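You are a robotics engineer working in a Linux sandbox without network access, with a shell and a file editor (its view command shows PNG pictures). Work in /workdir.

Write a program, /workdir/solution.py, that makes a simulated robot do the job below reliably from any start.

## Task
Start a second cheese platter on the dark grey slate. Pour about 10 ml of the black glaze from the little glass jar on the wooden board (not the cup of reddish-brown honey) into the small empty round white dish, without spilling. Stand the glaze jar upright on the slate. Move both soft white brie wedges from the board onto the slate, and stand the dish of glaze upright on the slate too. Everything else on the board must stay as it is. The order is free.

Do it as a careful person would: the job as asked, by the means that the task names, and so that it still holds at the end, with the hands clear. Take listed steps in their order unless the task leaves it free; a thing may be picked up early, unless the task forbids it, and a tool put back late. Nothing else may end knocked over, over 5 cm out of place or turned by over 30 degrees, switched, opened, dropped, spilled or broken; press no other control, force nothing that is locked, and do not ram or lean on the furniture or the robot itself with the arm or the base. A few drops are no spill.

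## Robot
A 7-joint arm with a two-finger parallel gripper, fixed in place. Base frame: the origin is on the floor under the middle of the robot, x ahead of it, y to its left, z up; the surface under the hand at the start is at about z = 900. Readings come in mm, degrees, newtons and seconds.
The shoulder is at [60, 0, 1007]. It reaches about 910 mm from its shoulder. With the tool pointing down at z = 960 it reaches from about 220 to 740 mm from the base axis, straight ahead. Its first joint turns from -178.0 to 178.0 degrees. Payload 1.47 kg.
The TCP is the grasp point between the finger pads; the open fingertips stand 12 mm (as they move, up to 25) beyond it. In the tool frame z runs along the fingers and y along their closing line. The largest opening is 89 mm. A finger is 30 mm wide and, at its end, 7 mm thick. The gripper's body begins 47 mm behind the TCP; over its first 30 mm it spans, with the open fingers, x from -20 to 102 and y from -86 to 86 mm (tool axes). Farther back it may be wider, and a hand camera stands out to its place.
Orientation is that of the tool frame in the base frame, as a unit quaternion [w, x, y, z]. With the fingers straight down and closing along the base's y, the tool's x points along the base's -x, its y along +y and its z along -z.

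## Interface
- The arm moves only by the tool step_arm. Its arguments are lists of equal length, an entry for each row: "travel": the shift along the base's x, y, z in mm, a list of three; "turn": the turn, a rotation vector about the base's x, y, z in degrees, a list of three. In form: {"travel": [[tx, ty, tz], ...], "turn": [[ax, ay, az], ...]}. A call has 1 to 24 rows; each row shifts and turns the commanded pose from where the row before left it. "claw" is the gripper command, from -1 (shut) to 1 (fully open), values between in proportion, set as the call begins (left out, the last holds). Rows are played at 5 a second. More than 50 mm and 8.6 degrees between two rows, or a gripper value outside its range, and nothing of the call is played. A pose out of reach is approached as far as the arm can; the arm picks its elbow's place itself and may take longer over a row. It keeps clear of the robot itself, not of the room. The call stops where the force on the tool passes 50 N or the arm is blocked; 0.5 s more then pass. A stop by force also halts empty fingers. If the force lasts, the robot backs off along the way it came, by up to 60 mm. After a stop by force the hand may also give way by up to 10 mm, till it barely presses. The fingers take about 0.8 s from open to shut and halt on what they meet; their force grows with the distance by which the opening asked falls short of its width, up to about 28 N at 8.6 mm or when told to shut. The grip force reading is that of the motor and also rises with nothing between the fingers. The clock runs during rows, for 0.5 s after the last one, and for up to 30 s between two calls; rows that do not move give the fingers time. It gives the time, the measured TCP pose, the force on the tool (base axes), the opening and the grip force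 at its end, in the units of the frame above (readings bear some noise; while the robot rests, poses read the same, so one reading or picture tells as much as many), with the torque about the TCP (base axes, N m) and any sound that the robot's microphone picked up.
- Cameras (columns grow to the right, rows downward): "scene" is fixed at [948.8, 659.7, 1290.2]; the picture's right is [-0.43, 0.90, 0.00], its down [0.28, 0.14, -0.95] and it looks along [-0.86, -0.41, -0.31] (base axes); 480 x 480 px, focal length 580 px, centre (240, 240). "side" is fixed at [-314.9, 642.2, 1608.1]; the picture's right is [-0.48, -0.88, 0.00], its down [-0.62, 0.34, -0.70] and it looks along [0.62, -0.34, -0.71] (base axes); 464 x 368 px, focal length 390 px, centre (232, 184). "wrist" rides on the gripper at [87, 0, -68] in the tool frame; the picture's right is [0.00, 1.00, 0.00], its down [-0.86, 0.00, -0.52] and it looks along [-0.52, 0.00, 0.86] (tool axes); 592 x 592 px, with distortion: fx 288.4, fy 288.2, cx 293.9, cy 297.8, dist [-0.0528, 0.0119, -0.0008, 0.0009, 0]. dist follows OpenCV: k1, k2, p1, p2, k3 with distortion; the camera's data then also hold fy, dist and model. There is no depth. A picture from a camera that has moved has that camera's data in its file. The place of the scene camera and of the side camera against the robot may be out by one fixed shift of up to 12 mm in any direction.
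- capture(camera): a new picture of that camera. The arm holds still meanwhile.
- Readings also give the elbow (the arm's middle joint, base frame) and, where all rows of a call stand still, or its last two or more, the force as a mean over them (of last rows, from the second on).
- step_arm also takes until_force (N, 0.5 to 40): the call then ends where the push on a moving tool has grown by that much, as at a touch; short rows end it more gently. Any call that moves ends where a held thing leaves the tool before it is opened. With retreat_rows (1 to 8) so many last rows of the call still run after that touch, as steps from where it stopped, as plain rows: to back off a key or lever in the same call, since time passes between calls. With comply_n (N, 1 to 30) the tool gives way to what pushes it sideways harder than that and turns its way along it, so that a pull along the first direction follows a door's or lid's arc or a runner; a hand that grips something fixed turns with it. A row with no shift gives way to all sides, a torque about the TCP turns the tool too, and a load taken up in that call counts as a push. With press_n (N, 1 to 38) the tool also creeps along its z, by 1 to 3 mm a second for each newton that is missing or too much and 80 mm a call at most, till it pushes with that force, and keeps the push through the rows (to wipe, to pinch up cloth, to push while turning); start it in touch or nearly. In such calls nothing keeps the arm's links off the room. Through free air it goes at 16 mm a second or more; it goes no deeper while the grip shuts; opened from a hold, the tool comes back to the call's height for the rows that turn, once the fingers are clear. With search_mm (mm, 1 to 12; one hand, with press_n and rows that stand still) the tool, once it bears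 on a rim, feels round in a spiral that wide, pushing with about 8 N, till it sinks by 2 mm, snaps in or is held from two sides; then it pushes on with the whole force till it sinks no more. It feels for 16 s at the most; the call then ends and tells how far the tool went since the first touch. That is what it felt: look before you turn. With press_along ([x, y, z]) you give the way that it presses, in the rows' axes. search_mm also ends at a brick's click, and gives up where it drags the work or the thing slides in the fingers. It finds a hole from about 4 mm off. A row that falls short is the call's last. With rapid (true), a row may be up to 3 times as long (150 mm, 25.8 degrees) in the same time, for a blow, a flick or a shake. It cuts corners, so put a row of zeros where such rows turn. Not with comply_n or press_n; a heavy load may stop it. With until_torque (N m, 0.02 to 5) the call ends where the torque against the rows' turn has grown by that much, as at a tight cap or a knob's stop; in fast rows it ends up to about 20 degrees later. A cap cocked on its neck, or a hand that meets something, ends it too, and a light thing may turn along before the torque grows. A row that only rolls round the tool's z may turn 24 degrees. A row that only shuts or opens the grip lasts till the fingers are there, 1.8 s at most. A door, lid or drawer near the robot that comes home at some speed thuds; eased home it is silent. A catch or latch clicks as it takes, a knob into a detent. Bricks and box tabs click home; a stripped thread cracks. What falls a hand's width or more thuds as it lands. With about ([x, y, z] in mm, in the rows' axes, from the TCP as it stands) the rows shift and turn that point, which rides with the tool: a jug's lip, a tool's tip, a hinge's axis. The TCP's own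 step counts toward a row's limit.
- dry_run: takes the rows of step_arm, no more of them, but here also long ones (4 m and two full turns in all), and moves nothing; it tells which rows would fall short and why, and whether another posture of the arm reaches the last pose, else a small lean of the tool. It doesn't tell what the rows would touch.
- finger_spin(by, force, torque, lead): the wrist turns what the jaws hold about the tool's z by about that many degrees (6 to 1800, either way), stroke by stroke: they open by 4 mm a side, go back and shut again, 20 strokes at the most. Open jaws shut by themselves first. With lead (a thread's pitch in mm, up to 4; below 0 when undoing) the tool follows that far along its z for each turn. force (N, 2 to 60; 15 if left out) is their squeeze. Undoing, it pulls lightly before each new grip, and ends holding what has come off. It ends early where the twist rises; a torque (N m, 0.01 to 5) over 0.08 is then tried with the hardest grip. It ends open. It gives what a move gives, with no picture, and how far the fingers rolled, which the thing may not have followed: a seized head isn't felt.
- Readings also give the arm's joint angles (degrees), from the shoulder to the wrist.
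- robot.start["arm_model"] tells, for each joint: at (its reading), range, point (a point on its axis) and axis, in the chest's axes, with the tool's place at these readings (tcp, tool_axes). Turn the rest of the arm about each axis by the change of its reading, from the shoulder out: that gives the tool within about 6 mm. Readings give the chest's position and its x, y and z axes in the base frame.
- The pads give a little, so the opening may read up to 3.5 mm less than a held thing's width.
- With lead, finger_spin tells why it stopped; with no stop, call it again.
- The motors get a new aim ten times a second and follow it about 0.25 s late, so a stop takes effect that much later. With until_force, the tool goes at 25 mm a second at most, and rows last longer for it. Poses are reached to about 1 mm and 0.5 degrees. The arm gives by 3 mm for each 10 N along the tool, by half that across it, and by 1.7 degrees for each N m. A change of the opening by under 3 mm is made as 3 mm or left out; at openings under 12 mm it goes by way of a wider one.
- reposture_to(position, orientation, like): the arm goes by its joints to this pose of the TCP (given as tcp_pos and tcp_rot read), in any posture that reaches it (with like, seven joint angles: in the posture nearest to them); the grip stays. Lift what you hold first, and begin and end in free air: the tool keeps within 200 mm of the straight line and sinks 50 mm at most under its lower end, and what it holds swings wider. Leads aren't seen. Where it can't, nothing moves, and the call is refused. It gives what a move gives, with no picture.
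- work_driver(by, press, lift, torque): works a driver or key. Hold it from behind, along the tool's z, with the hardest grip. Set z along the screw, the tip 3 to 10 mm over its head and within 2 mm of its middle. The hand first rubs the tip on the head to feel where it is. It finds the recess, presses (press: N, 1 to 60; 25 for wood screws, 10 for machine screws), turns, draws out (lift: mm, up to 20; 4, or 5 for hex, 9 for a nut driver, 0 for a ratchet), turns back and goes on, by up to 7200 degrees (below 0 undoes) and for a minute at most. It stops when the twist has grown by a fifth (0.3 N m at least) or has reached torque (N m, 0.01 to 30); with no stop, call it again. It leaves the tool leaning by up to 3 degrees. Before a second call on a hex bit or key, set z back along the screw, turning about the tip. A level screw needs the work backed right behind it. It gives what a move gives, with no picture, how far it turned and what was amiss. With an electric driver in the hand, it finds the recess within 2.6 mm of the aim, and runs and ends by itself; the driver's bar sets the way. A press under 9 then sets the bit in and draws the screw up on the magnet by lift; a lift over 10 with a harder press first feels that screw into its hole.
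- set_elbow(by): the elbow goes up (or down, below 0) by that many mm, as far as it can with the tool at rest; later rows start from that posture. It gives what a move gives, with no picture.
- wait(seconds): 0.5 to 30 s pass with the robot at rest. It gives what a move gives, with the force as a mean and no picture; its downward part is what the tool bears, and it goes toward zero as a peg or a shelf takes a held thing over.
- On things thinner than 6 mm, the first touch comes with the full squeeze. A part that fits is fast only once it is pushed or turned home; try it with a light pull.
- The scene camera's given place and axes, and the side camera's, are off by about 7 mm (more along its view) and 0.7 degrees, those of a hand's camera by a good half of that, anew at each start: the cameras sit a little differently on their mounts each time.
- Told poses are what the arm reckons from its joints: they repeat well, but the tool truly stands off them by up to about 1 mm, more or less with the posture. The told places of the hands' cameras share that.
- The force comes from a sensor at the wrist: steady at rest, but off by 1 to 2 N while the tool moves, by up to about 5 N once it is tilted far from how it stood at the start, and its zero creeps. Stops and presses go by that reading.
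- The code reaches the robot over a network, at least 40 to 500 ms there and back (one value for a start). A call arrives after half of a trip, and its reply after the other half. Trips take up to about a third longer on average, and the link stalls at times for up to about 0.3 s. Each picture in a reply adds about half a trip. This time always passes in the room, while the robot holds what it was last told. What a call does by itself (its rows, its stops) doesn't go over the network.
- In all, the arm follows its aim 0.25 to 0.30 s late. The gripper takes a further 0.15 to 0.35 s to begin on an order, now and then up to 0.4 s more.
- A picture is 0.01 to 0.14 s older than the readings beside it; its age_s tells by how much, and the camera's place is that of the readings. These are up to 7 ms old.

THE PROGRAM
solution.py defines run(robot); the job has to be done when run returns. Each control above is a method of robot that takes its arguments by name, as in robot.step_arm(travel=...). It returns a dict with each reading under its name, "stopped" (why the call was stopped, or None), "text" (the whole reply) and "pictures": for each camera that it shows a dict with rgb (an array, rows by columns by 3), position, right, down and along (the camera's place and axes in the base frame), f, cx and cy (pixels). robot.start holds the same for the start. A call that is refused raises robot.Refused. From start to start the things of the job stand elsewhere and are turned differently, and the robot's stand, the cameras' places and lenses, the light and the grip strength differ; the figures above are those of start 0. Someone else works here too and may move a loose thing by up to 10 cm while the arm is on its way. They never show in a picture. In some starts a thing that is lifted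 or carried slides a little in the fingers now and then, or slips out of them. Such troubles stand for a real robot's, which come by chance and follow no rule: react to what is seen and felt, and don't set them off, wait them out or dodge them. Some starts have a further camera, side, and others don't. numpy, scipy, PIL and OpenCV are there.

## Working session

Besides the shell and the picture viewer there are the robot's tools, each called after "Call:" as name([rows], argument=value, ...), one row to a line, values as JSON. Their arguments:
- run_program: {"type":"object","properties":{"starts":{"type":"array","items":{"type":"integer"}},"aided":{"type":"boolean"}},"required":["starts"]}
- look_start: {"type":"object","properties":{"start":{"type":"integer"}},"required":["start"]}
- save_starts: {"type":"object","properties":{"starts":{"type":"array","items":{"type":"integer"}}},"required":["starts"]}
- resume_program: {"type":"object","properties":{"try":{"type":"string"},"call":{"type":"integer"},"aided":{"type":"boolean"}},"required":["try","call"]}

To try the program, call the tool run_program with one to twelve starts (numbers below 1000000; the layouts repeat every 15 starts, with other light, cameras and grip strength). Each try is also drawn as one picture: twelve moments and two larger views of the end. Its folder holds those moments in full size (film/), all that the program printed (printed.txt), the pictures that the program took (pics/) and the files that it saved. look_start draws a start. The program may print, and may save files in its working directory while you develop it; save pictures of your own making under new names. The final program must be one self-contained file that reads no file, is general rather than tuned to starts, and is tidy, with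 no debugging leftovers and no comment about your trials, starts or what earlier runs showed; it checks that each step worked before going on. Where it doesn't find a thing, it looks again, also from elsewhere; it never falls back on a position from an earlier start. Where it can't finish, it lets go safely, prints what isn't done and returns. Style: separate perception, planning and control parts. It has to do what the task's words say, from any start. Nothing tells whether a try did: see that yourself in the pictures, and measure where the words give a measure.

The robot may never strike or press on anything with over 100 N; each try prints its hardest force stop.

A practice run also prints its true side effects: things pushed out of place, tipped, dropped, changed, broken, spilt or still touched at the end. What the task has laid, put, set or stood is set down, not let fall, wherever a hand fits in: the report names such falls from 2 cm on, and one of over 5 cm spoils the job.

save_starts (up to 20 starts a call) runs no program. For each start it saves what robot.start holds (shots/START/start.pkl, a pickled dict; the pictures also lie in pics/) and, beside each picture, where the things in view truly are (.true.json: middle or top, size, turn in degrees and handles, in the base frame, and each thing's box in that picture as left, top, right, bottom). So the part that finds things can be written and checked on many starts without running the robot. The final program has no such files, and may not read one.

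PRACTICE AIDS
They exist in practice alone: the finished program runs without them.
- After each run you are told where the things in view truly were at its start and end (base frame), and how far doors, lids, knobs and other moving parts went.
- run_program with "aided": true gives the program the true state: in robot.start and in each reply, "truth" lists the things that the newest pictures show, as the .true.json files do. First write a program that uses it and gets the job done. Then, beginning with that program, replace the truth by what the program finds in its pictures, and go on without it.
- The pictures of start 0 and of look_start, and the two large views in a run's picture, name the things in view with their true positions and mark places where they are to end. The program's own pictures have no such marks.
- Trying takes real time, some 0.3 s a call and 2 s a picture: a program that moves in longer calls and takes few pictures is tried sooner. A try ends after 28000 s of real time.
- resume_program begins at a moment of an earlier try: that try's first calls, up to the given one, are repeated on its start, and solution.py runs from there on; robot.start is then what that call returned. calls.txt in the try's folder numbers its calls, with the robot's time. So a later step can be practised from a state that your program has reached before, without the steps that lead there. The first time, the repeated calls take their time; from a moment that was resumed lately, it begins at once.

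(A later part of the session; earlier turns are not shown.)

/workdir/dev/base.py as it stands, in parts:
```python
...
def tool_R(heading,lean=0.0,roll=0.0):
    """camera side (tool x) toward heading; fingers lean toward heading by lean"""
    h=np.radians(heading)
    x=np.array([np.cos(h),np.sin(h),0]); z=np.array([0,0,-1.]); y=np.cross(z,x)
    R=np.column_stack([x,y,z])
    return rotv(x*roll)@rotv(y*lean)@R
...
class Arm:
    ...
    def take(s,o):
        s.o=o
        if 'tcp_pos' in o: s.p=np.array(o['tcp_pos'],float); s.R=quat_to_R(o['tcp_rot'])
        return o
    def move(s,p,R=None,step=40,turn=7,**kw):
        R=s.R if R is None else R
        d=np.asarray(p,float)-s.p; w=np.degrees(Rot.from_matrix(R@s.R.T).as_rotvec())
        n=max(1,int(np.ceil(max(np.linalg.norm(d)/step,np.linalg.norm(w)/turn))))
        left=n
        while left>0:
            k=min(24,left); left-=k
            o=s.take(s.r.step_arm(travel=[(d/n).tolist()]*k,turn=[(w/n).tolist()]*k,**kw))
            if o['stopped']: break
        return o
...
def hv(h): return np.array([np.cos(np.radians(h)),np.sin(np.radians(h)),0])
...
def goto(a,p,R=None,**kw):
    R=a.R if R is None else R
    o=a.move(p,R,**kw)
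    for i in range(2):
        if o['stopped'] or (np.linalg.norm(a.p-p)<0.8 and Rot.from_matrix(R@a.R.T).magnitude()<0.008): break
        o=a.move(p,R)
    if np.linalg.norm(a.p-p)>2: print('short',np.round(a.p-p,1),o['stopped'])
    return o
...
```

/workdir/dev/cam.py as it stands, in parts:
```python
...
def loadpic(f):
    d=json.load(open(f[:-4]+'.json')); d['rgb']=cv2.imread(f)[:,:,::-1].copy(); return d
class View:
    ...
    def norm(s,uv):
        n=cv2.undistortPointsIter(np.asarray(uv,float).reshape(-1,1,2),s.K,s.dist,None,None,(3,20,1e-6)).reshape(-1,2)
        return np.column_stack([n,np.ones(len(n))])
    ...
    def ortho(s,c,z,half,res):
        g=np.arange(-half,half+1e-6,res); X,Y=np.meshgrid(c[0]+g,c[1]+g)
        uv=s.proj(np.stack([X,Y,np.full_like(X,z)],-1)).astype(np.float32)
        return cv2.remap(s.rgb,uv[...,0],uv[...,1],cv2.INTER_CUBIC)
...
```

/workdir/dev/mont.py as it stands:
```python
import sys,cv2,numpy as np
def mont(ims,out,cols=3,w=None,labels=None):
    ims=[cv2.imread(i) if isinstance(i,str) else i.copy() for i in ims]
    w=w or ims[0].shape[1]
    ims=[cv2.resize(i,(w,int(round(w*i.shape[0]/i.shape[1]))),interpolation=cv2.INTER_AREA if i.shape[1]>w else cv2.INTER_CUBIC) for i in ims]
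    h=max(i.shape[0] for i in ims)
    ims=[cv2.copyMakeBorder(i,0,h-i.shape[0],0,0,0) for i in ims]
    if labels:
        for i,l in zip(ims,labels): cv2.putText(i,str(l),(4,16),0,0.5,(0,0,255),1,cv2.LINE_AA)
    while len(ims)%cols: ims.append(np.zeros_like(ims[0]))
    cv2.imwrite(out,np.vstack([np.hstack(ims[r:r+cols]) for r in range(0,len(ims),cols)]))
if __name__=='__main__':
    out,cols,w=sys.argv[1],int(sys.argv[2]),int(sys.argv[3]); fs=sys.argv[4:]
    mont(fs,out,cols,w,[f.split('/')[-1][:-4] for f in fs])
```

View /workdir/tmp/m.png

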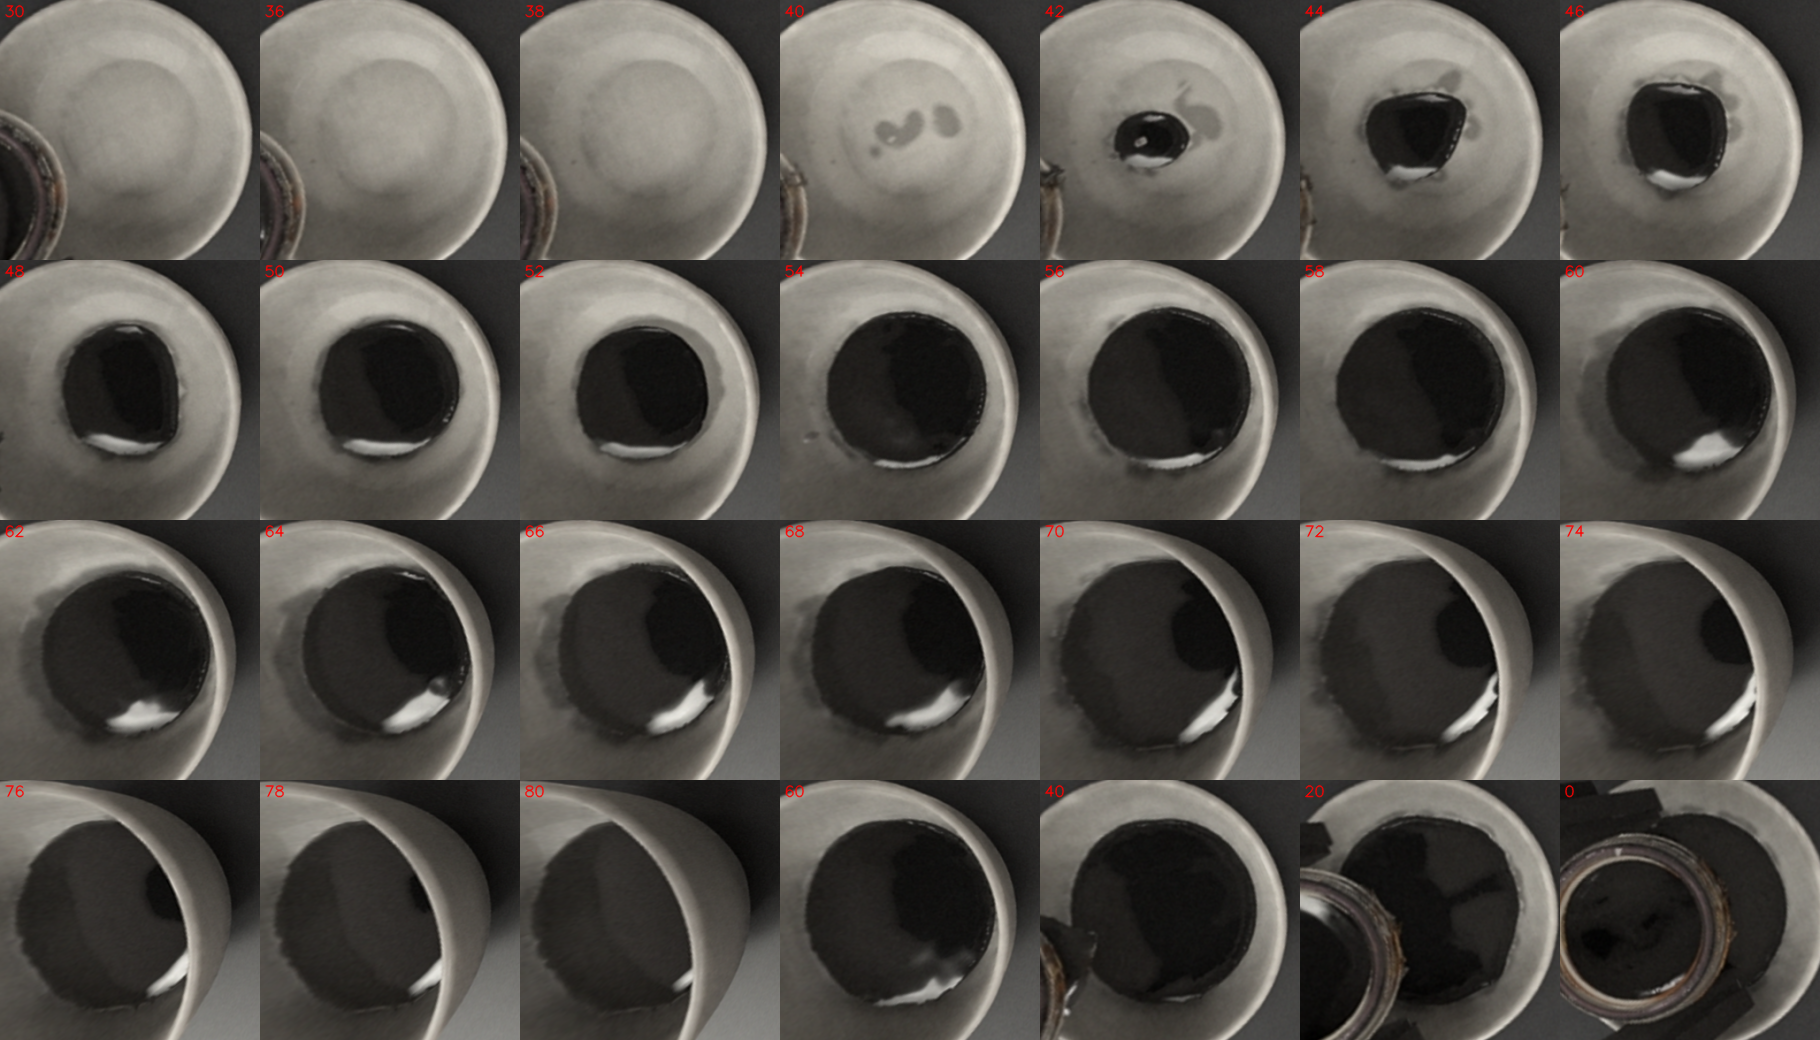

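```bash
cd /workdir; cat > dev/p5.py <<'EOF'
def pour_pose(dish,hp,tilt,lip=np.array([25.54,-0.195,8.76])):
    L=np.array(dish,float)+hv(hp)*4; L[2]=dish[2]+15+8+39*np.cos(np.radians(tilt))+5*np.sin(np.radians(tilt))+4
    R=tool_R(hp,40-tilt); return L-R@lip,R
def run(robot):
    a=Arm(robot); hp=-24.7; dish=np.array([440,200,924.])
    goto(a,*pour_pose(dish,hp,0),step=25)
    for tilt in [15,30]+list(range(36,TMAX+1,2)):
        a.move(*pour_pose(dish,hp,tilt),turn=2); a.take(robot.wait(seconds=4))
    for tilt in [40,20,0]: a.move(*pour_pose(dish,hp,tilt),turn=3)
    robot.wait(seconds=3)
EOF
(cat dev/base.py; echo "TMAX=62"; cat dev/p5.py) > solution.py
```

```text
(no output)
```

Call:
resume_program(try="005_start9", call=45)

```text
start 9: the program ran to its end; ended at 172 s after 39 calls; force stops 0; side effects: spilled 12 ml or g; balsamic jar is still touched; something was spilt; picture: runs/006_start9/film.png
truly, at the start (base frame, mm): small glaze jar middle [406.0, 543.0, 935.0], turned -45.0 degrees; dip dish middle [250.0, 541.0, 915.0], turned 136.0 degrees; slate top [417.0, 246.0, 909.0], turned -57.0 degrees; brie wedge middle [486.0, 478.0, 926.0]; brie wedge middle [474.0, 525.0, 926.0]
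truly, at the end (base frame, mm): small glaze jar middle [429.0, 205.0, 970.0], turned -128.0 degrees; dip dish middle [372.0, 315.0, 924.0], turned 111.0 degrees; slate top [417.0, 246.0, 909.0], turned -57.0 degrees; brie wedge middle [486.0, 478.0, 926.0]; brie wedge middle [474.0, 525.0, 926.0]; slate middle [417.0, 246.0, 904.0], turned -57.0 degrees; cranberry cheese block middle [547.0, 402.0, 933.0], turned -47.0 degrees; cranberry cheese block middle [570.0, 383.0, 922.0], turned -45.0 degrees; almond middle [571.0, 451.0, 951.0], turned 159.0 degrees; cashew middle [564.0, 469.0, 959.0], turned 46.0 degrees; almond middle [574.0, 467.0, 957.0], turned 42.0 degrees; flatbread wedge middle [636.0, 412.0, 922.0]; almond middle [557.0, 485.0, 959.0], turned 50.0 degrees; nut bowl middle [578.0, 475.0, 938.0], turned -45.0 degrees; almond middle [585.0, 474.0, 952.0], turned 112.0 degrees; almond middle [580.0, 479.0, 956.0], turned 12.0 degrees
```

```bash
cd /workdir; (cat dev/base.py; echo "TMAX=50"; cat dev/p5.py) > solution.py
```

```text
(no output)
```

Call:
resume_program(try="005_start9", call=45)

```text
start 9: the program ran to its end; ended at 135 s after 25 calls; force stops 0; side effects: spilled 6 ml or g; balsamic jar is still touched; something was spilt; picture: runs/007_start9/film.png
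truly, at the start (base frame, mm): small glaze jar middle [406.0, 543.0, 935.0], turned -45.0 degrees; dip dish middle [250.0, 541.0, 915.0], turned 136.0 degrees; slate top [417.0, 246.0, 909.0], turned -57.0 degrees; brie wedge middle [486.0, 478.0, 926.0]; brie wedge middle [474.0, 525.0, 926.0]
truly, at the end (base frame, mm): small glaze jar middle [428.0, 205.0, 970.0], turned -128.0 degrees; dip dish middle [372.0, 315.0, 924.0], turned 111.0 degrees; slate top [417.0, 246.0, 909.0], turned -57.0 degrees; brie wedge middle [486.0, 478.0, 926.0]; brie wedge middle [474.0, 525.0, 926.0]; slate middle [417.0, 246.0, 904.0], turned -57.0 degrees; cranberry cheese block middle [547.0, 402.0, 933.0], turned -47.0 degrees; cranberry cheese block middle [570.0, 383.0, 922.0], turned -45.0 degrees; almond middle [571.0, 451.0, 951.0], turned 159.0 degrees; cashew middle [564.0, 469.0, 959.0], turned 46.0 degrees; almond middle [574.0, 467.0, 957.0], turned 42.0 degrees; flatbread wedge middle [636.0, 412.0, 922.0]; almond middle [557.0, 485.0, 959.0], turned 50.0 degrees; nut bowl middle [578.0, 475.0, 938.0], turned -45.0 degrees; almond middle [585.0, 474.0, 952.0], turned 112.0 degrees; almond middle [580.0, 479.0, 956.0], turned 12.0 degrees
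```

```bash
cd /workdir; (cat dev/base.py; echo "TMAX=56"; cat dev/p5.py) > solution.py
```

```text
(no output)
```

Call:
resume_program(try="005_start9", call=45)

```text
start 9: the program ran to its end; ended at 153 s after 31 calls; force stops 0; side effects: spilled 9 ml or g; balsamic jar is still touched; something was spilt; picture: runs/008_start9/film.png
truly, at the start (base frame, mm): small glaze jar middle [406.0, 543.0, 935.0], turned -45.0 degrees; dip dish middle [250.0, 541.0, 915.0], turned 136.0 degrees; slate top [417.0, 246.0, 909.0], turned -57.0 degrees; brie wedge middle [486.0, 478.0, 926.0]; brie wedge middle [474.0, 525.0, 926.0]
truly, at the end (base frame, mm): small glaze jar middle [428.0, 205.0, 971.0], turned -128.0 degrees; dip dish middle [372.0, 315.0, 924.0], turned 111.0 degrees; slate top [417.0, 246.0, 909.0], turned -57.0 degrees; brie wedge middle [486.0, 478.0, 926.0]; brie wedge middle [474.0, 525.0, 926.0]; slate middle [417.0, 246.0, 904.0], turned -57.0 degrees; cranberry cheese block middle [547.0, 402.0, 933.0], turned -47.0 degrees; cranberry cheese block middle [570.0, 383.0, 922.0], turned -45.0 degrees; almond middle [571.0, 451.0, 951.0], turned 159.0 degrees; cashew middle [564.0, 469.0, 959.0], turned 46.0 degrees; almond middle [574.0, 467.0, 957.0], turned 42.0 degrees; flatbread wedge middle [636.0, 412.0, 922.0]; almond middle [557.0, 485.0, 959.0], turned 50.0 degrees; nut bowl middle [578.0, 475.0, 938.0], turned -45.0 degrees; almond middle [585.0, 474.0, 952.0], turned 112.0 degrees; almond middle [580.0, 479.0, 956.0], turned 12.0 degrees
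```

```bash
cd /workdir; (cat dev/base.py; echo "TMAX=70"; cat dev/p5.py) > solution.py
```

```text
(no output)
```

Call:
resume_program(try="005_start9", call=45)

```text
start 9: the program ran to its end; ended at 193 s after 45 calls; force stops 0; side effects: spilled 14 ml or g; balsamic jar is still touched; something was spilt; picture: runs/009_start9/film.png
truly, at the start (base frame, mm): small glaze jar middle [406.0, 543.0, 935.0], turned -45.0 degrees; dip dish middle [250.0, 541.0, 915.0], turned 136.0 degrees; slate top [417.0, 246.0, 909.0], turned -57.0 degrees; brie wedge middle [486.0, 478.0, 926.0]; brie wedge middle [474.0, 525.0, 926.0]
truly, at the end (base frame, mm): small glaze jar middle [428.0, 206.0, 970.0], turned -128.0 degrees; dip dish middle [372.0, 315.0, 924.0], turned 111.0 degrees; slate top [417.0, 246.0, 909.0], turned -57.0 degrees; brie wedge middle [486.0, 478.0, 926.0]; brie wedge middle [474.0, 525.0, 926.0]; slate middle [417.0, 246.0, 904.0], turned -57.0 degrees; cranberry cheese block middle [547.0, 402.0, 933.0], turned -47.0 degrees; cranberry cheese block middle [570.0, 383.0, 922.0], turned -45.0 degrees; almond middle [571.0, 451.0, 951.0], turned 159.0 degrees; cashew middle [564.0, 469.0, 959.0], turned 46.0 degrees; almond middle [574.0, 467.0, 957.0], turned 42.0 degrees; flatbread wedge middle [636.0, 412.0, 922.0]; almond middle [557.0, 485.0, 959.0], turned 50.0 degrees; nut bowl middle [578.0, 475.0, 938.0], turned -45.0 degrees; almond middle [585.0, 474.0, 952.0], turned 112.0 degrees; almond middle [580.0, 479.0, 956.0], turned 12.0 degrees
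```

```bash
cd /workdir; (cat dev/base.py; echo "TMAX=80"; cat dev/p5.py) > solution.py
```

```text
(no output)
```

Call:
resume_program(try="005_start9", call=45)

```text
start 9: the program ran to its end; ended at 223 s after 55 calls; force stops 0; side effects: spilled 14 ml or g; balsamic jar is still touched; something was spilt; picture: runs/010_start9/film.png
truly, at the start (base frame, mm): small glaze jar middle [406.0, 543.0, 935.0], turned -45.0 degrees; dip dish middle [250.0, 541.0, 915.0], turned 136.0 degrees; slate top [417.0, 246.0, 909.0], turned -57.0 degrees; brie wedge middle [486.0, 478.0, 926.0]; brie wedge middle [474.0, 525.0, 926.0]
truly, at the end (base frame, mm): small glaze jar middle [429.0, 205.0, 970.0], turned -128.0 degrees; dip dish middle [372.0, 315.0, 924.0], turned 111.0 degrees; slate top [417.0, 246.0, 909.0], turned -57.0 degrees; brie wedge middle [486.0, 478.0, 926.0]; brie wedge middle [474.0, 525.0, 926.0]; slate middle [417.0, 246.0, 904.0], turned -57.0 degrees; cranberry cheese block middle [547.0, 402.0, 933.0], turned -47.0 degrees; cranberry cheese block middle [570.0, 383.0, 922.0], turned -45.0 degrees; almond middle [571.0, 451.0, 951.0], turned 159.0 degrees; cashew middle [564.0, 469.0, 959.0], turned 46.0 degrees; almond middle [574.0, 467.0, 957.0], turned 42.0 degrees; flatbread wedge middle [636.0, 412.0, 922.0]; almond middle [557.0, 485.0, 959.0], turned 50.0 degrees; nut bowl middle [578.0, 475.0, 938.0], turned -45.0 degrees; almond middle [585.0, 474.0, 952.0], turned 112.0 degrees; almond middle [580.0, 479.0, 956.0], turned 12.0 degrees
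```

```bash
cd /workdir; ls runs/010_start9/ runs/010_start9/film; python3 -c "
import cv2,sys
sys.path.insert(0,'dev')
from mont import mont
ims=[cv2.imread(f'runs/{n:03d}_start9/film.png') for n in (6,9,10)]
print(ims[0].shape)
mont([i[600:1000,760:1160] for i in ims]+[i[600:1000,120:520] for i in ims],'tmp/m.png',3,480,[62,70,80]*2)
"
```

```text
runs/010_start9/:
calls.txt
film
film.png
printed.txt
solution.py

runs/010_start9/film:
00_62s.png
01_74s.png
02_86s.png
03_92s.png
04_104s.png
05_115s.png
06_132s.png
07_154s.png
08_177s.png
09_188s.png
10_211s.png
11_223s.png
(1000, 1280, 3)
```

View /workdir/tmp/m.png

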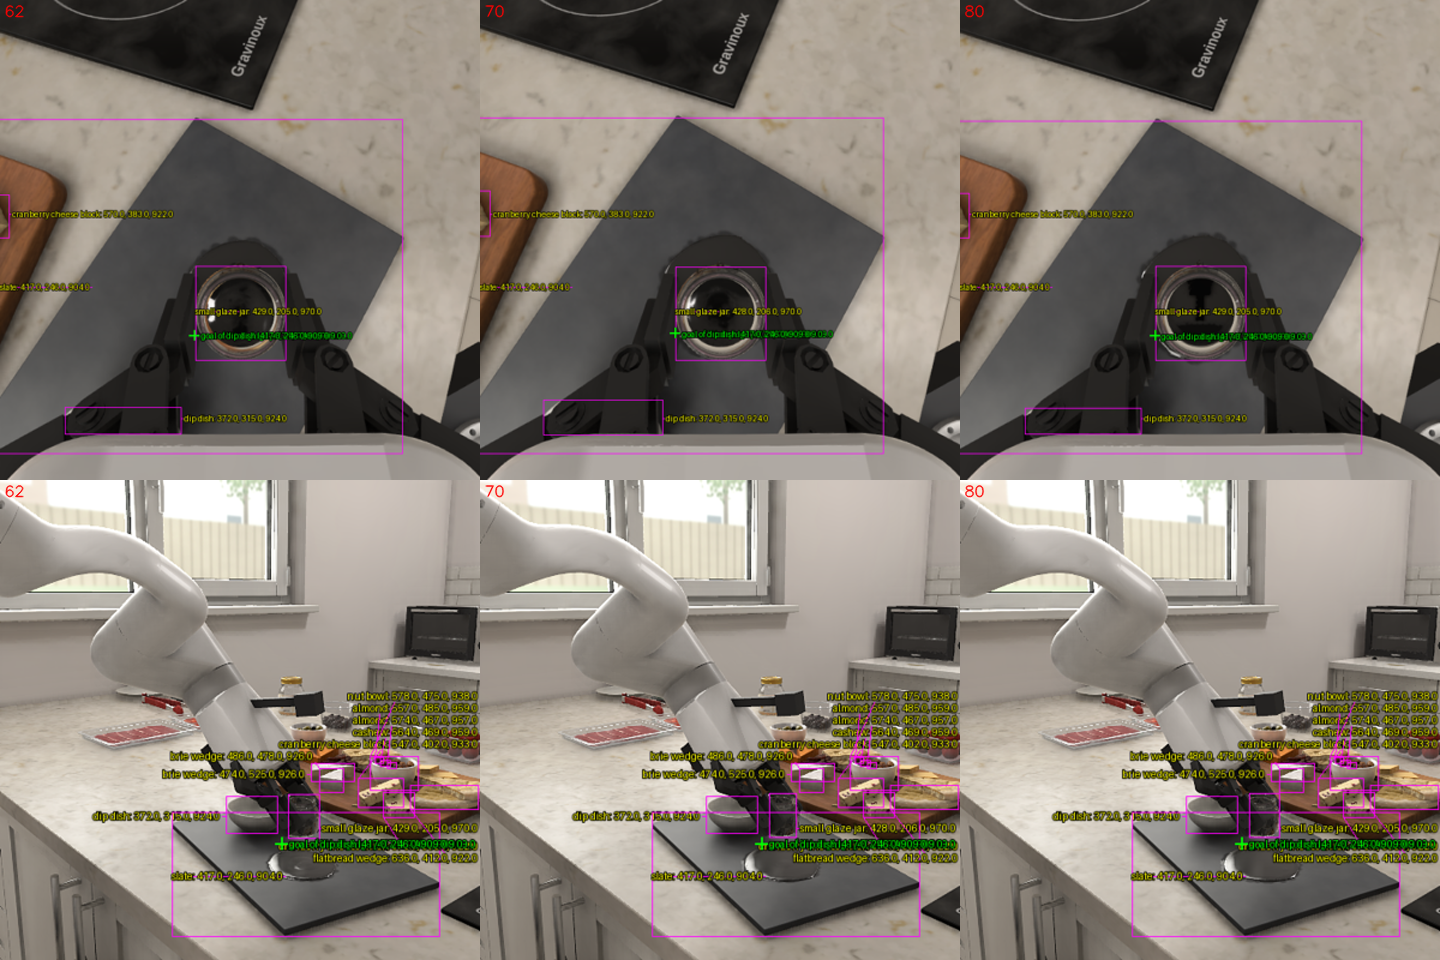

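```bash
cd /workdir; sed -n '44,100p' runs/005_start9/calls.txt | tr '\n' ';' | sed 's/step_arm/st/g; s/capture/c/g'; cat > dev/p6.py <<'EOF'
def pour_pose(dish,hp,tilt,lip=np.array([25.54,-0.195,8.76]),fwd=4):
    L=np.array(dish,float)+hv(hp)*fwd; L[2]=dish[2]+15+8+39*np.cos(np.radians(tilt))+5*np.sin(np.radians(tilt))+4
    R=tool_R(hp,40-tilt); return L-R@lip,R
def run(robot):
    a=Arm(robot); hp=-24.7; dish=np.array([372,315,924.])
    t0=36
    for T in [50,54,58,62,66]:
        a.move(*pour_pose(dish,hp,t0),turn=4)
        for tilt in range(t0+2,T+1,2):
            a.move(*pour_pose(dish,hp,tilt),turn=2); a.take(robot.wait(seconds=4))
        t0=T
        a.move(*pour_pose(dish,hp,25),turn=4); a.move(*pour_pose(dish,hp,20,fwd=-12),turn=4,step=5)
        for w in [1,2,3,6,12,20]:
            robot.wait(seconds=w); robot.capture(camera='wrist')
EOF
cat dev/base.py dev/p6.py > solution.py
```

```text
44 62.2 s st;45 63.1 s st;46 63.3 s c;47 63.7 s c;48 66.1 s st;49 70.8 s wait;50 71.0 s c;51 73.4 s st;52 78.1 s wait;53 78.3 s c;54 79.7 s st;55 84.4 s wait;56 84.6 s c;57 85.9 s st;58 90.6 s wait;59 90.8 s c;60 92.0 s st;61 96.7 s wait;62 96.9 s c;63 97.9 s st;64 102.6 s wait;65 102.8 s c;66 104.0 s st;67 108.7 s wait;68 108.9 s c;69 110.0 s st;70 114.7 s wait;71 114.8 s c;72 116.1 s st;73 120.8 s wait;74 120.9 s c;75 122.0 s st;76 126.7 s wait;77 126.9 s c;78 128.1 s st;79 132.8 s wait;80 133.0 s c;81 134.0 s st;82 138.7 s wait;83 138.9 s c;84 139.9 s st;85 144.6 s wait;86 144.8 s c;87 146.0 s st;88 150.7 s wait;89 150.9 s c;90 152.2 s st;91 156.9 s wait;92 157.1 s c;93 158.1 s st;94 162.8 s wait;95 162.9 s c;96 164.2 s st;97 168.9 s wait;98 169.1 s c;99 170.1 s st;100 174.8 s wait;
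```

Call:
resume_program(try="005_start9", call=45)

```text
start 9: the program ran to its end; ended at 433 s after 105 calls; force stops 0; side effects: balsamic jar is still touched; picture: runs/011_start9/film.png
truly, at the start (base frame, mm): small glaze jar middle [406.0, 543.0, 935.0], turned -45.0 degrees; dip dish middle [250.0, 541.0, 915.0], turned 136.0 degrees; slate top [417.0, 246.0, 909.0], turned -57.0 degrees; brie wedge middle [486.0, 478.0, 926.0]; brie wedge middle [474.0, 525.0, 926.0]
truly, at the end (base frame, mm): small glaze jar middle [341.0, 329.0, 977.0], turned -127.0 degrees; dip dish middle [372.0, 315.0, 924.0], turned 111.0 degrees; slate top [417.0, 246.0, 909.0], turned -57.0 degrees; brie wedge middle [486.0, 478.0, 926.0]; brie wedge middle [474.0, 525.0, 926.0]; slate middle [417.0, 246.0, 904.0], turned -57.0 degrees; cheese crumb middle [511.0, 383.0, 918.0], turned -45.0 degrees; cranberry cheese block middle [547.0, 402.0, 933.0], turned -47.0 degrees; cranberry cheese block middle [570.0, 383.0, 922.0], turned -45.0 degrees; cashew middle [564.0, 469.0, 959.0], turned 46.0 degrees; almond middle [571.0, 451.0, 951.0], turned 159.0 degrees; almond middle [557.0, 485.0, 959.0], turned 50.0 degrees; almond middle [574.0, 467.0, 957.0], turned 42.0 degrees; emmental wedge middle [356.0, 595.0, 924.0], turned -45.0 degrees; cashew middle [566.0, 501.0, 964.0], turned 79.0 degrees; almond middle [580.0, 479.0, 956.0], turned 12.0 degrees
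```

```bash
cd /workdir; cat > tmp/t.py <<'EOF'
import sys,glob; sys.path.insert(0,'dev')
from cam import *
from mont import mont
fs=sorted(glob.glob('runs/011_start9/pics/*wrist.png'))[-30:]
x=np.load('tmp/x9.npy')
ims=[View(loadpic(f),x).ortho((372,315),919,44,0.3)[:,:,::-1] for f in fs]
mont(ims,'tmp/m.png',6,240,[f'{T} {w}s' for T in [50,54,58,62,66] for w in [1,3,6,12,24,44]])
EOF
python3 tmp/t.py
```

```text
(no output)
```

View /workdir/tmp/m.png

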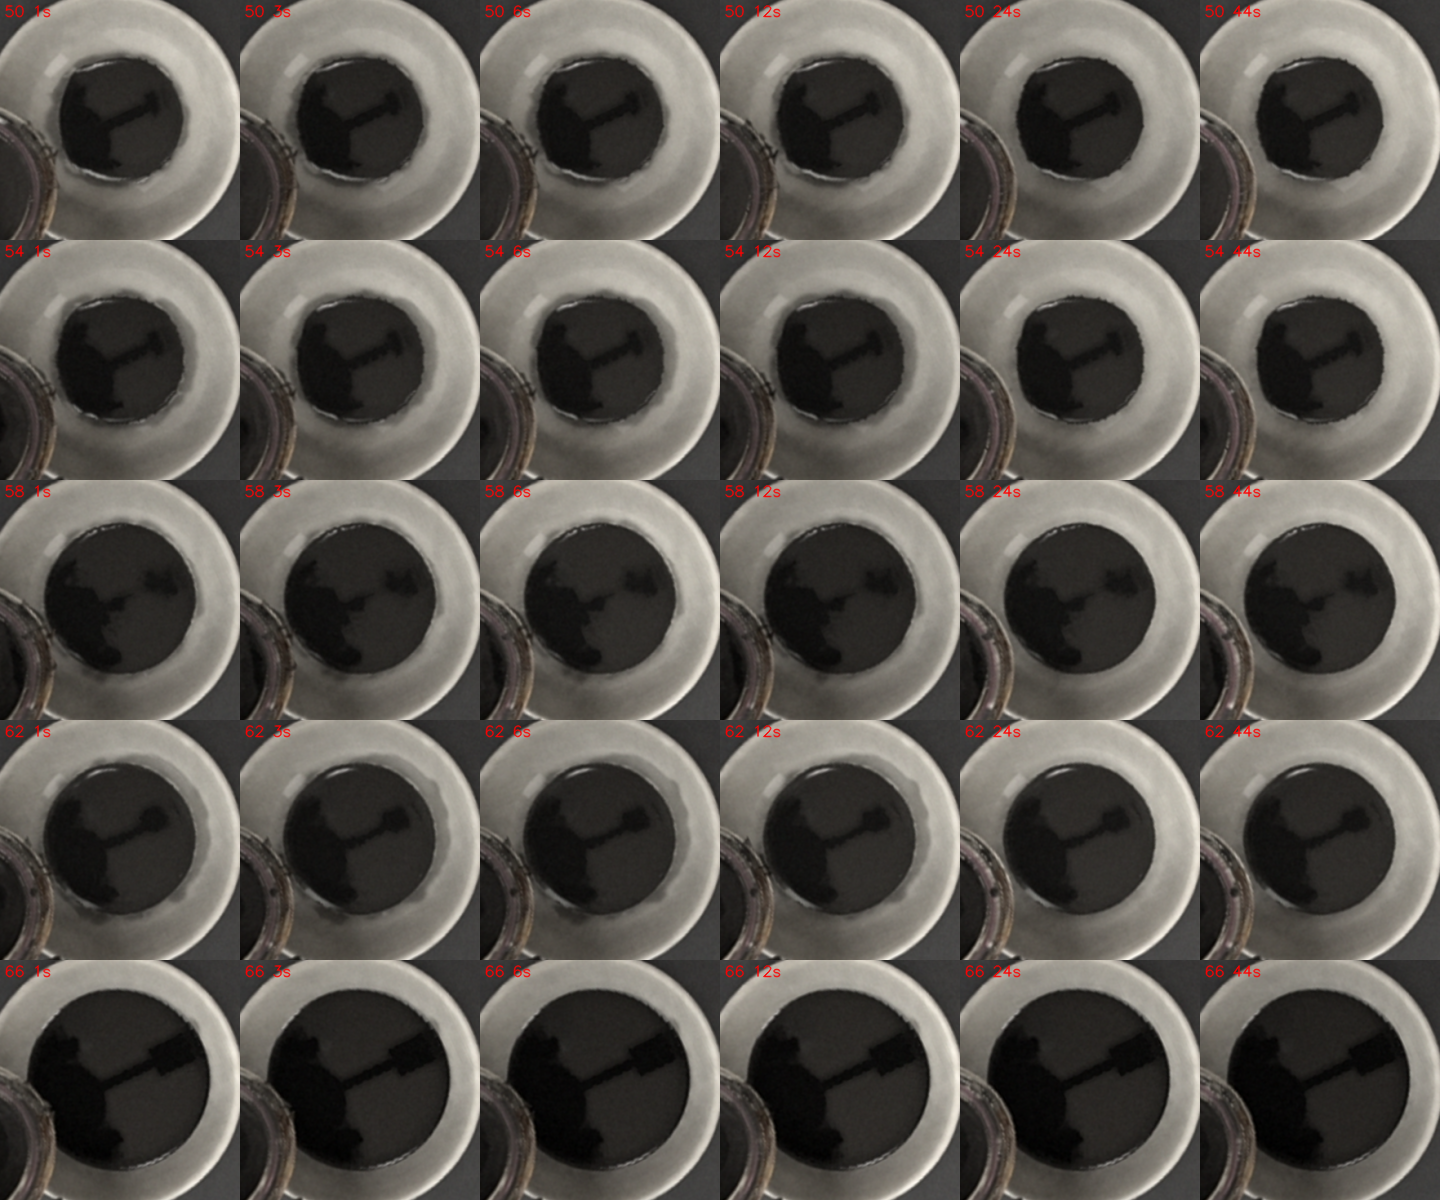

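```bash
cd /workdir; mkdir -p src; cat > src/00_head.py <<'EOF'
"""Start a second cheese platter on the slate.

The empty dish goes onto the slate first, so that nothing brimming is carried. The glaze is
poured into it there, the jar is stood beside it and the two brie wedges follow.
Lengths are in mm, angles in degrees, forces in N, all in the robot's base frame.
"""
from dataclasses import dataclass, replace

import cv2
import numpy as np
from scipy.optimize import least_squares
from scipy.spatial.transform import Rotation

# ------------------------------------------------------------------ the things and the hand

COUNTER_Z = 900.0
BOARD_Z = COUNTER_Z + 16.0
SLATE_Z = COUNTER_Z + 9.0
SLATE_HALF = np.array([150.0, 100.0])
DISH_RADIUS, DISH_HEIGHT = 42.5, 29.5
JAR_RADIUS, JAR_LIP_RADIUS, JAR_HEIGHT = 21.0, 17.0, 39.0
WEDGE_HEIGHT = 19.0
GLAZE_WANTED = 10.0  # ml

SHOULDER = np.array([60.0, 0.0, 1007.0])
FULL_OPENING = 89.0
FINGER_HALF_WIDTH = 15.0
UP = np.array([0.0, 0.0, 1.0])
TCP = np.zeros(3)


class Trouble(Exception):
    """A step did not work; the text says why."""


# ------------------------------------------------------------------ geometry

def sin(angle):
    return np.sin(np.radians(angle))


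def cos(angle):
    return np.cos(np.radians(angle))


def wrap(angle):
    return (angle + 180.0) % 360.0 - 180.0


def toward(angle):
    """The level unit vector at this angle from the base's x."""
    return np.array([cos(angle), sin(angle), 0.0])


def angle_of(vector):
    return float(np.degrees(np.arctan2(vector[1], vector[0])))


def bearing(point):
    """The direction in which the shoulder sees a point."""
    return angle_of(point[:2] - SHOULDER[:2])


def apart(a, b):
    """The level distance between two points."""
    return float(np.hypot(a[0] - b[0], a[1] - b[1]))


def at_height(point, z):
    return np.array([point[0], point[1], z])


def turned(rotation_vector):
    return Rotation.from_rotvec(rotation_vector, degrees=True).as_matrix()


def turn_between(before, after):
    return Rotation.from_matrix(after @ before.T).as_rotvec(degrees=True)


def finger_length(opening):
    """How far the fingertips stand beyond the TCP; they swing on 55 mm links."""
    return np.sqrt(55.0 ** 2 - (35.5 - (FULL_OPENING - opening) / 2) ** 2) - 30.0


@dataclass(frozen=True)
class Pose:
    """A pose of the tool. The camera's side of the hand faces `heading`; from straight down,
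    the fingers swing toward the heading by `lean` and then about it by `roll`."""
    pos: np.ndarray
    heading: float
    lean: float
    roll: float = 0.0

    @property
    def rot(self):
        ahead = toward(self.heading)
        across = np.cross(ahead, UP)
        down = np.column_stack([ahead, across, -UP])
        return turned(ahead * self.roll) @ turned(across * self.lean) @ down

    def point(self, local):
        return self.pos + self.rot @ local

    def local(self, point):
        return self.rot.T @ (point - self.pos)

    def moved(self, shift):
        return replace(self, pos=self.pos + shift)


def pose_with(local, point, heading, lean, roll=0.0):
    """The pose in which the tool's point `local` lies at `point`."""
    pose = Pose(np.asarray(point, float), heading, lean, roll)
    return pose.moved(-pose.rot @ local)


EOF
cat > src/20_reach.py <<'EOF'
# ------------------------------------------------------------------ planning

def reach_margin(pose):
    """By how much the wrist stays inside the shell in which the arm moves easily."""
    fingers = pose.rot[:, 2]
    wrist = pose.pos - 247.0 * fingers - SHOULDER
    forearm = toward(angle_of(wrist)) + 0.6 * UP * np.sign(fingers @ wrist)
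    forearm = toward(angle_of(wrist))
    offset = forearm - fingers * (forearm @ fingers)
    wrist = wrist - 76.0 * offset / np.linalg.norm(offset)
    stretch = np.linalg.norm(wrist)
    outward = wrist @ toward(bearing(pose.pos))
    return min(630.0 - stretch, stretch - 270.0, outward - 110.0)


def best_reachable(options):
    """Of (cost, pose) pairs, the pose that is cheapest once lack of reach is counted."""
    return min(options, key=lambda option: option[0] + 5.0 * max(0.0, -reach_margin(option[1])))[1]


def viewing_pose(camera, eye, heading=None):
    """A pose with the hand camera at `eye`, looking down as straight as the arm's reach allows."""
    heading = bearing(eye) if heading is None else heading
    return best_reachable([(0.3 * abs(swing) + abs(lean - 30.0), pose_with(camera, eye, heading + swing, lean))
                           for swing in range(-90, 91, 15) for lean in (10.0, 20.0, 30.0, 40.0)])


EOF
sed -i '/0.6 \* UP/d' src/20_reach.py
cat > src/30_arm.py <<'EOF'
# ------------------------------------------------------------------ control

class Arm:
    """Moves the tool along smooth paths and keeps the latest readings."""
    ROWS_PER_SECOND = 5
    ROWS_PER_CALL = 22

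    def __init__(self, robot):
        self.robot = robot
        self.reading = robot.start
        self.pose = None
        self._aim_at_reading()

    @property
    def opening(self):
        return self.reading["gripper_width"]

    @property
    def squeeze(self):
        return self.reading["grasp_force"]

    def measured(self):
        w, x, y, z = self.reading["tcp_rot"]
        return np.array(self.reading["tcp_pos"], float), Rotation.from_quat([x, y, z, w]).as_matrix()

    def _aim_at_reading(self):
        self.aim = self.measured()

    def repose(self, pose):
        """Go by the joints to `pose`, with the elbow up and the wrist in the middle of its range."""
        x, y, z, w = Rotation.from_matrix(pose.rot).as_quat().tolist()
        self.reading = self.robot.reposture_to(position=pose.pos.tolist(), orientation=[w, x, y, z],
                                               like=[bearing(pose.pos), -20, 0, 115, 0, 60, 0])
        self.pose = pose
        self._aim_at_reading()

    def _rows(self, poses):
        pos, rot = self.aim
        travel, turn = [], []
        for pose in poses:
            travel.append((pose.pos - pos).tolist())
            turn.append(turn_between(rot, pose.rot).tolist())
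            pos, rot = pose.pos, pose.rot
        return {"travel": travel, "turn": turn}

    def _play(self, poses, **options):
        """Play a row for each pose; tells whether the call ran to its end."""
        self.reading = self.robot.step_arm(**self._rows(poses), **options)
        pos, rot = self.measured()
        self.pose = poses[-1]
        self.aim = self.pose.pos, self.pose.rot
        if self.reading["stopped"] is None and np.linalg.norm(pos - self.pose.pos) < 8.0:
            return True
        nearest = min(poses, key=lambda pose: np.linalg.norm(pose.pos - pos)
                      + 3.0 * np.linalg.norm(turn_between(rot, pose.rot)))
        self.pose = replace(nearest, pos=pos)
        self._aim_at_reading()
        return False

    def can_follow(self, poses):
        return "would fall short" not in self.robot.dry_run(**self._rows(poses))

    def go(self, target, speed=220.0, spin=38.0, about=TCP):
        """Ease to `target`, at no more than `speed` and `spin` a second."""
        start = self.pose
        sample = [between(start, target, share, about) for share in np.linspace(0, 1, 9)]
        seconds = 8 * max(max(np.linalg.norm(b.pos - a.pos) / speed, np.linalg.norm(turn_between(a.rot, b.rot)) / spin)
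                          for a, b in zip(sample, sample[1:]))
        rows = max(1, int(np.ceil(seconds * self.ROWS_PER_SECOND * np.pi / 2)))
        legs = -(-rows // self.ROWS_PER_CALL)
        rows = -(-rows // legs)
        eased = (1 - np.cos(np.pi * np.arange(1, rows + 1) / rows)) / 2
        for leg in range(legs):
            poses = [between(start, target, (leg + share) / legs, about) for share in eased]
            if not self._play(poses + poses[-1:]):
                raise Trouble(f"the arm did not get through: {self.reading['stopped']}")

    def feel(self, target, force, speed):
        """Creep straight to `target`; tells whether a touch of `force` ended the way early."""
        start = self.pose
        rows = max(1, int(np.ceil(np.linalg.norm(target.pos - start.pos) / speed * self.ROWS_PER_SECOND)))
        poses = [between(start, target, row / rows) for row in range(1, rows + 1)]
        return not all(self._play(poses[first:first + self.ROWS_PER_CALL], until_force=force)
                       for first in range(0, rows, self.ROWS_PER_CALL))

    def grip(self, opening):
        claw = float(np.clip(2 * opening / FULL_OPENING - 1, -1, 1))
        self.reading = self.robot.step_arm(travel=[[0, 0, 0]] * 2, turn=[[0, 0, 0]] * 2, claw=claw)

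    def rest(self, seconds):
        self.reading = self.robot.wait(seconds=seconds)


def between(start, end, share, about=TCP):
    """The pose part way from `start` to `end`; the tool's point `about` swings round the shoulder."""
    def mix(a, b):
        return a + (b - a) * share

    a, b = start.point(about), end.point(about)
    point = mix(a, b)
    if apart(a, b) > 200.0:
        point = at_height(SHOULDER, point[2]) + mix(apart(a, SHOULDER), apart(b, SHOULDER)) * toward(mix(bearing(a), bearing(b)))
    return pose_with(about, point, mix(start.heading, end.heading), mix(start.lean, end.lean), mix(start.roll, end.roll))


EOF
cat > dev/p7.py <<'EOF'
import pickle
def things(o,name): return [t for t in o['truth'] if t['name']==name]
def run(robot):
    a=Arm(robot); s=robot.start; log=[]
    p,R=a.measured(); cam=R.T@(s['pictures']['wrist']['position']-p)
    def snap(tag):
        o=robot.capture(camera='wrist'); p,R=a.measured()
        log.append(dict(tag=tag,pic=o['pictures']['wrist'],truth=o['truth'],pos=p,rot=R,opening=a.opening))
        print(tag,np.round(p-a.pose.pos,1),np.round(turn_between(R,a.pose.rot),1),round(a.pose.heading-bearing(a.pose.pos)),a.pose.lean,round(reach_margin(a.pose)),a.reading['joint angles'])
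        return o
    jar=np.array(things(s,'small glaze jar')[0]['centre']); W=[np.array(t['centre']) for t in things(s,'brie wedge')]
    board=np.mean(W,0); b=bearing(board)
    def over(az,r=420,z=1330): return at_height(SHOULDER,z)+toward(az)*r
    a.repose(viewing_pose(cam,over(b-35))); snap('o0')
    a.go(viewing_pose(cam,over(b))); snap('o1')
    a.go(viewing_pose(cam,over(b+40))); o=snap('o2')
    for i,(sw,lean,off,z) in enumerate([(55,20,-60,1190),(0,50,-130,1170),(-55,20,-60,1190),(0,25,-20,1130)]):
        eye=at_height(board,z)+toward(b)*off
        a.go(best_reachable([(k,pose_with(cam,eye-toward(b)*k,b+sw,lean)) for k in range(0,200,20)])); snap('c%d'%i)
    a.go(viewing_pose(cam,at_height(W[0],1100))); snap('w0')
    a.go(viewing_pose(cam,at_height(jar,1110))); o=snap('j')
    dish=np.array(things(o,'dip dish')[0]['centre'])
    a.go(viewing_pose(cam,at_height(dish,1120))); snap('d')
    sl=np.array([t for t in things(s,'slate') if 'top' in t][0]['top'])
    a.go(viewing_pose(cam,at_height(sl,1200)-toward(bearing(sl))*40)); snap('s')
    pickle.dump(dict(start=s,log=log),open('log.pkl','wb'))
EOF
cat src/00_head.py src/20_reach.py src/30_arm.py dev/p7.py > solution.py
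```

```text
(no output)
```

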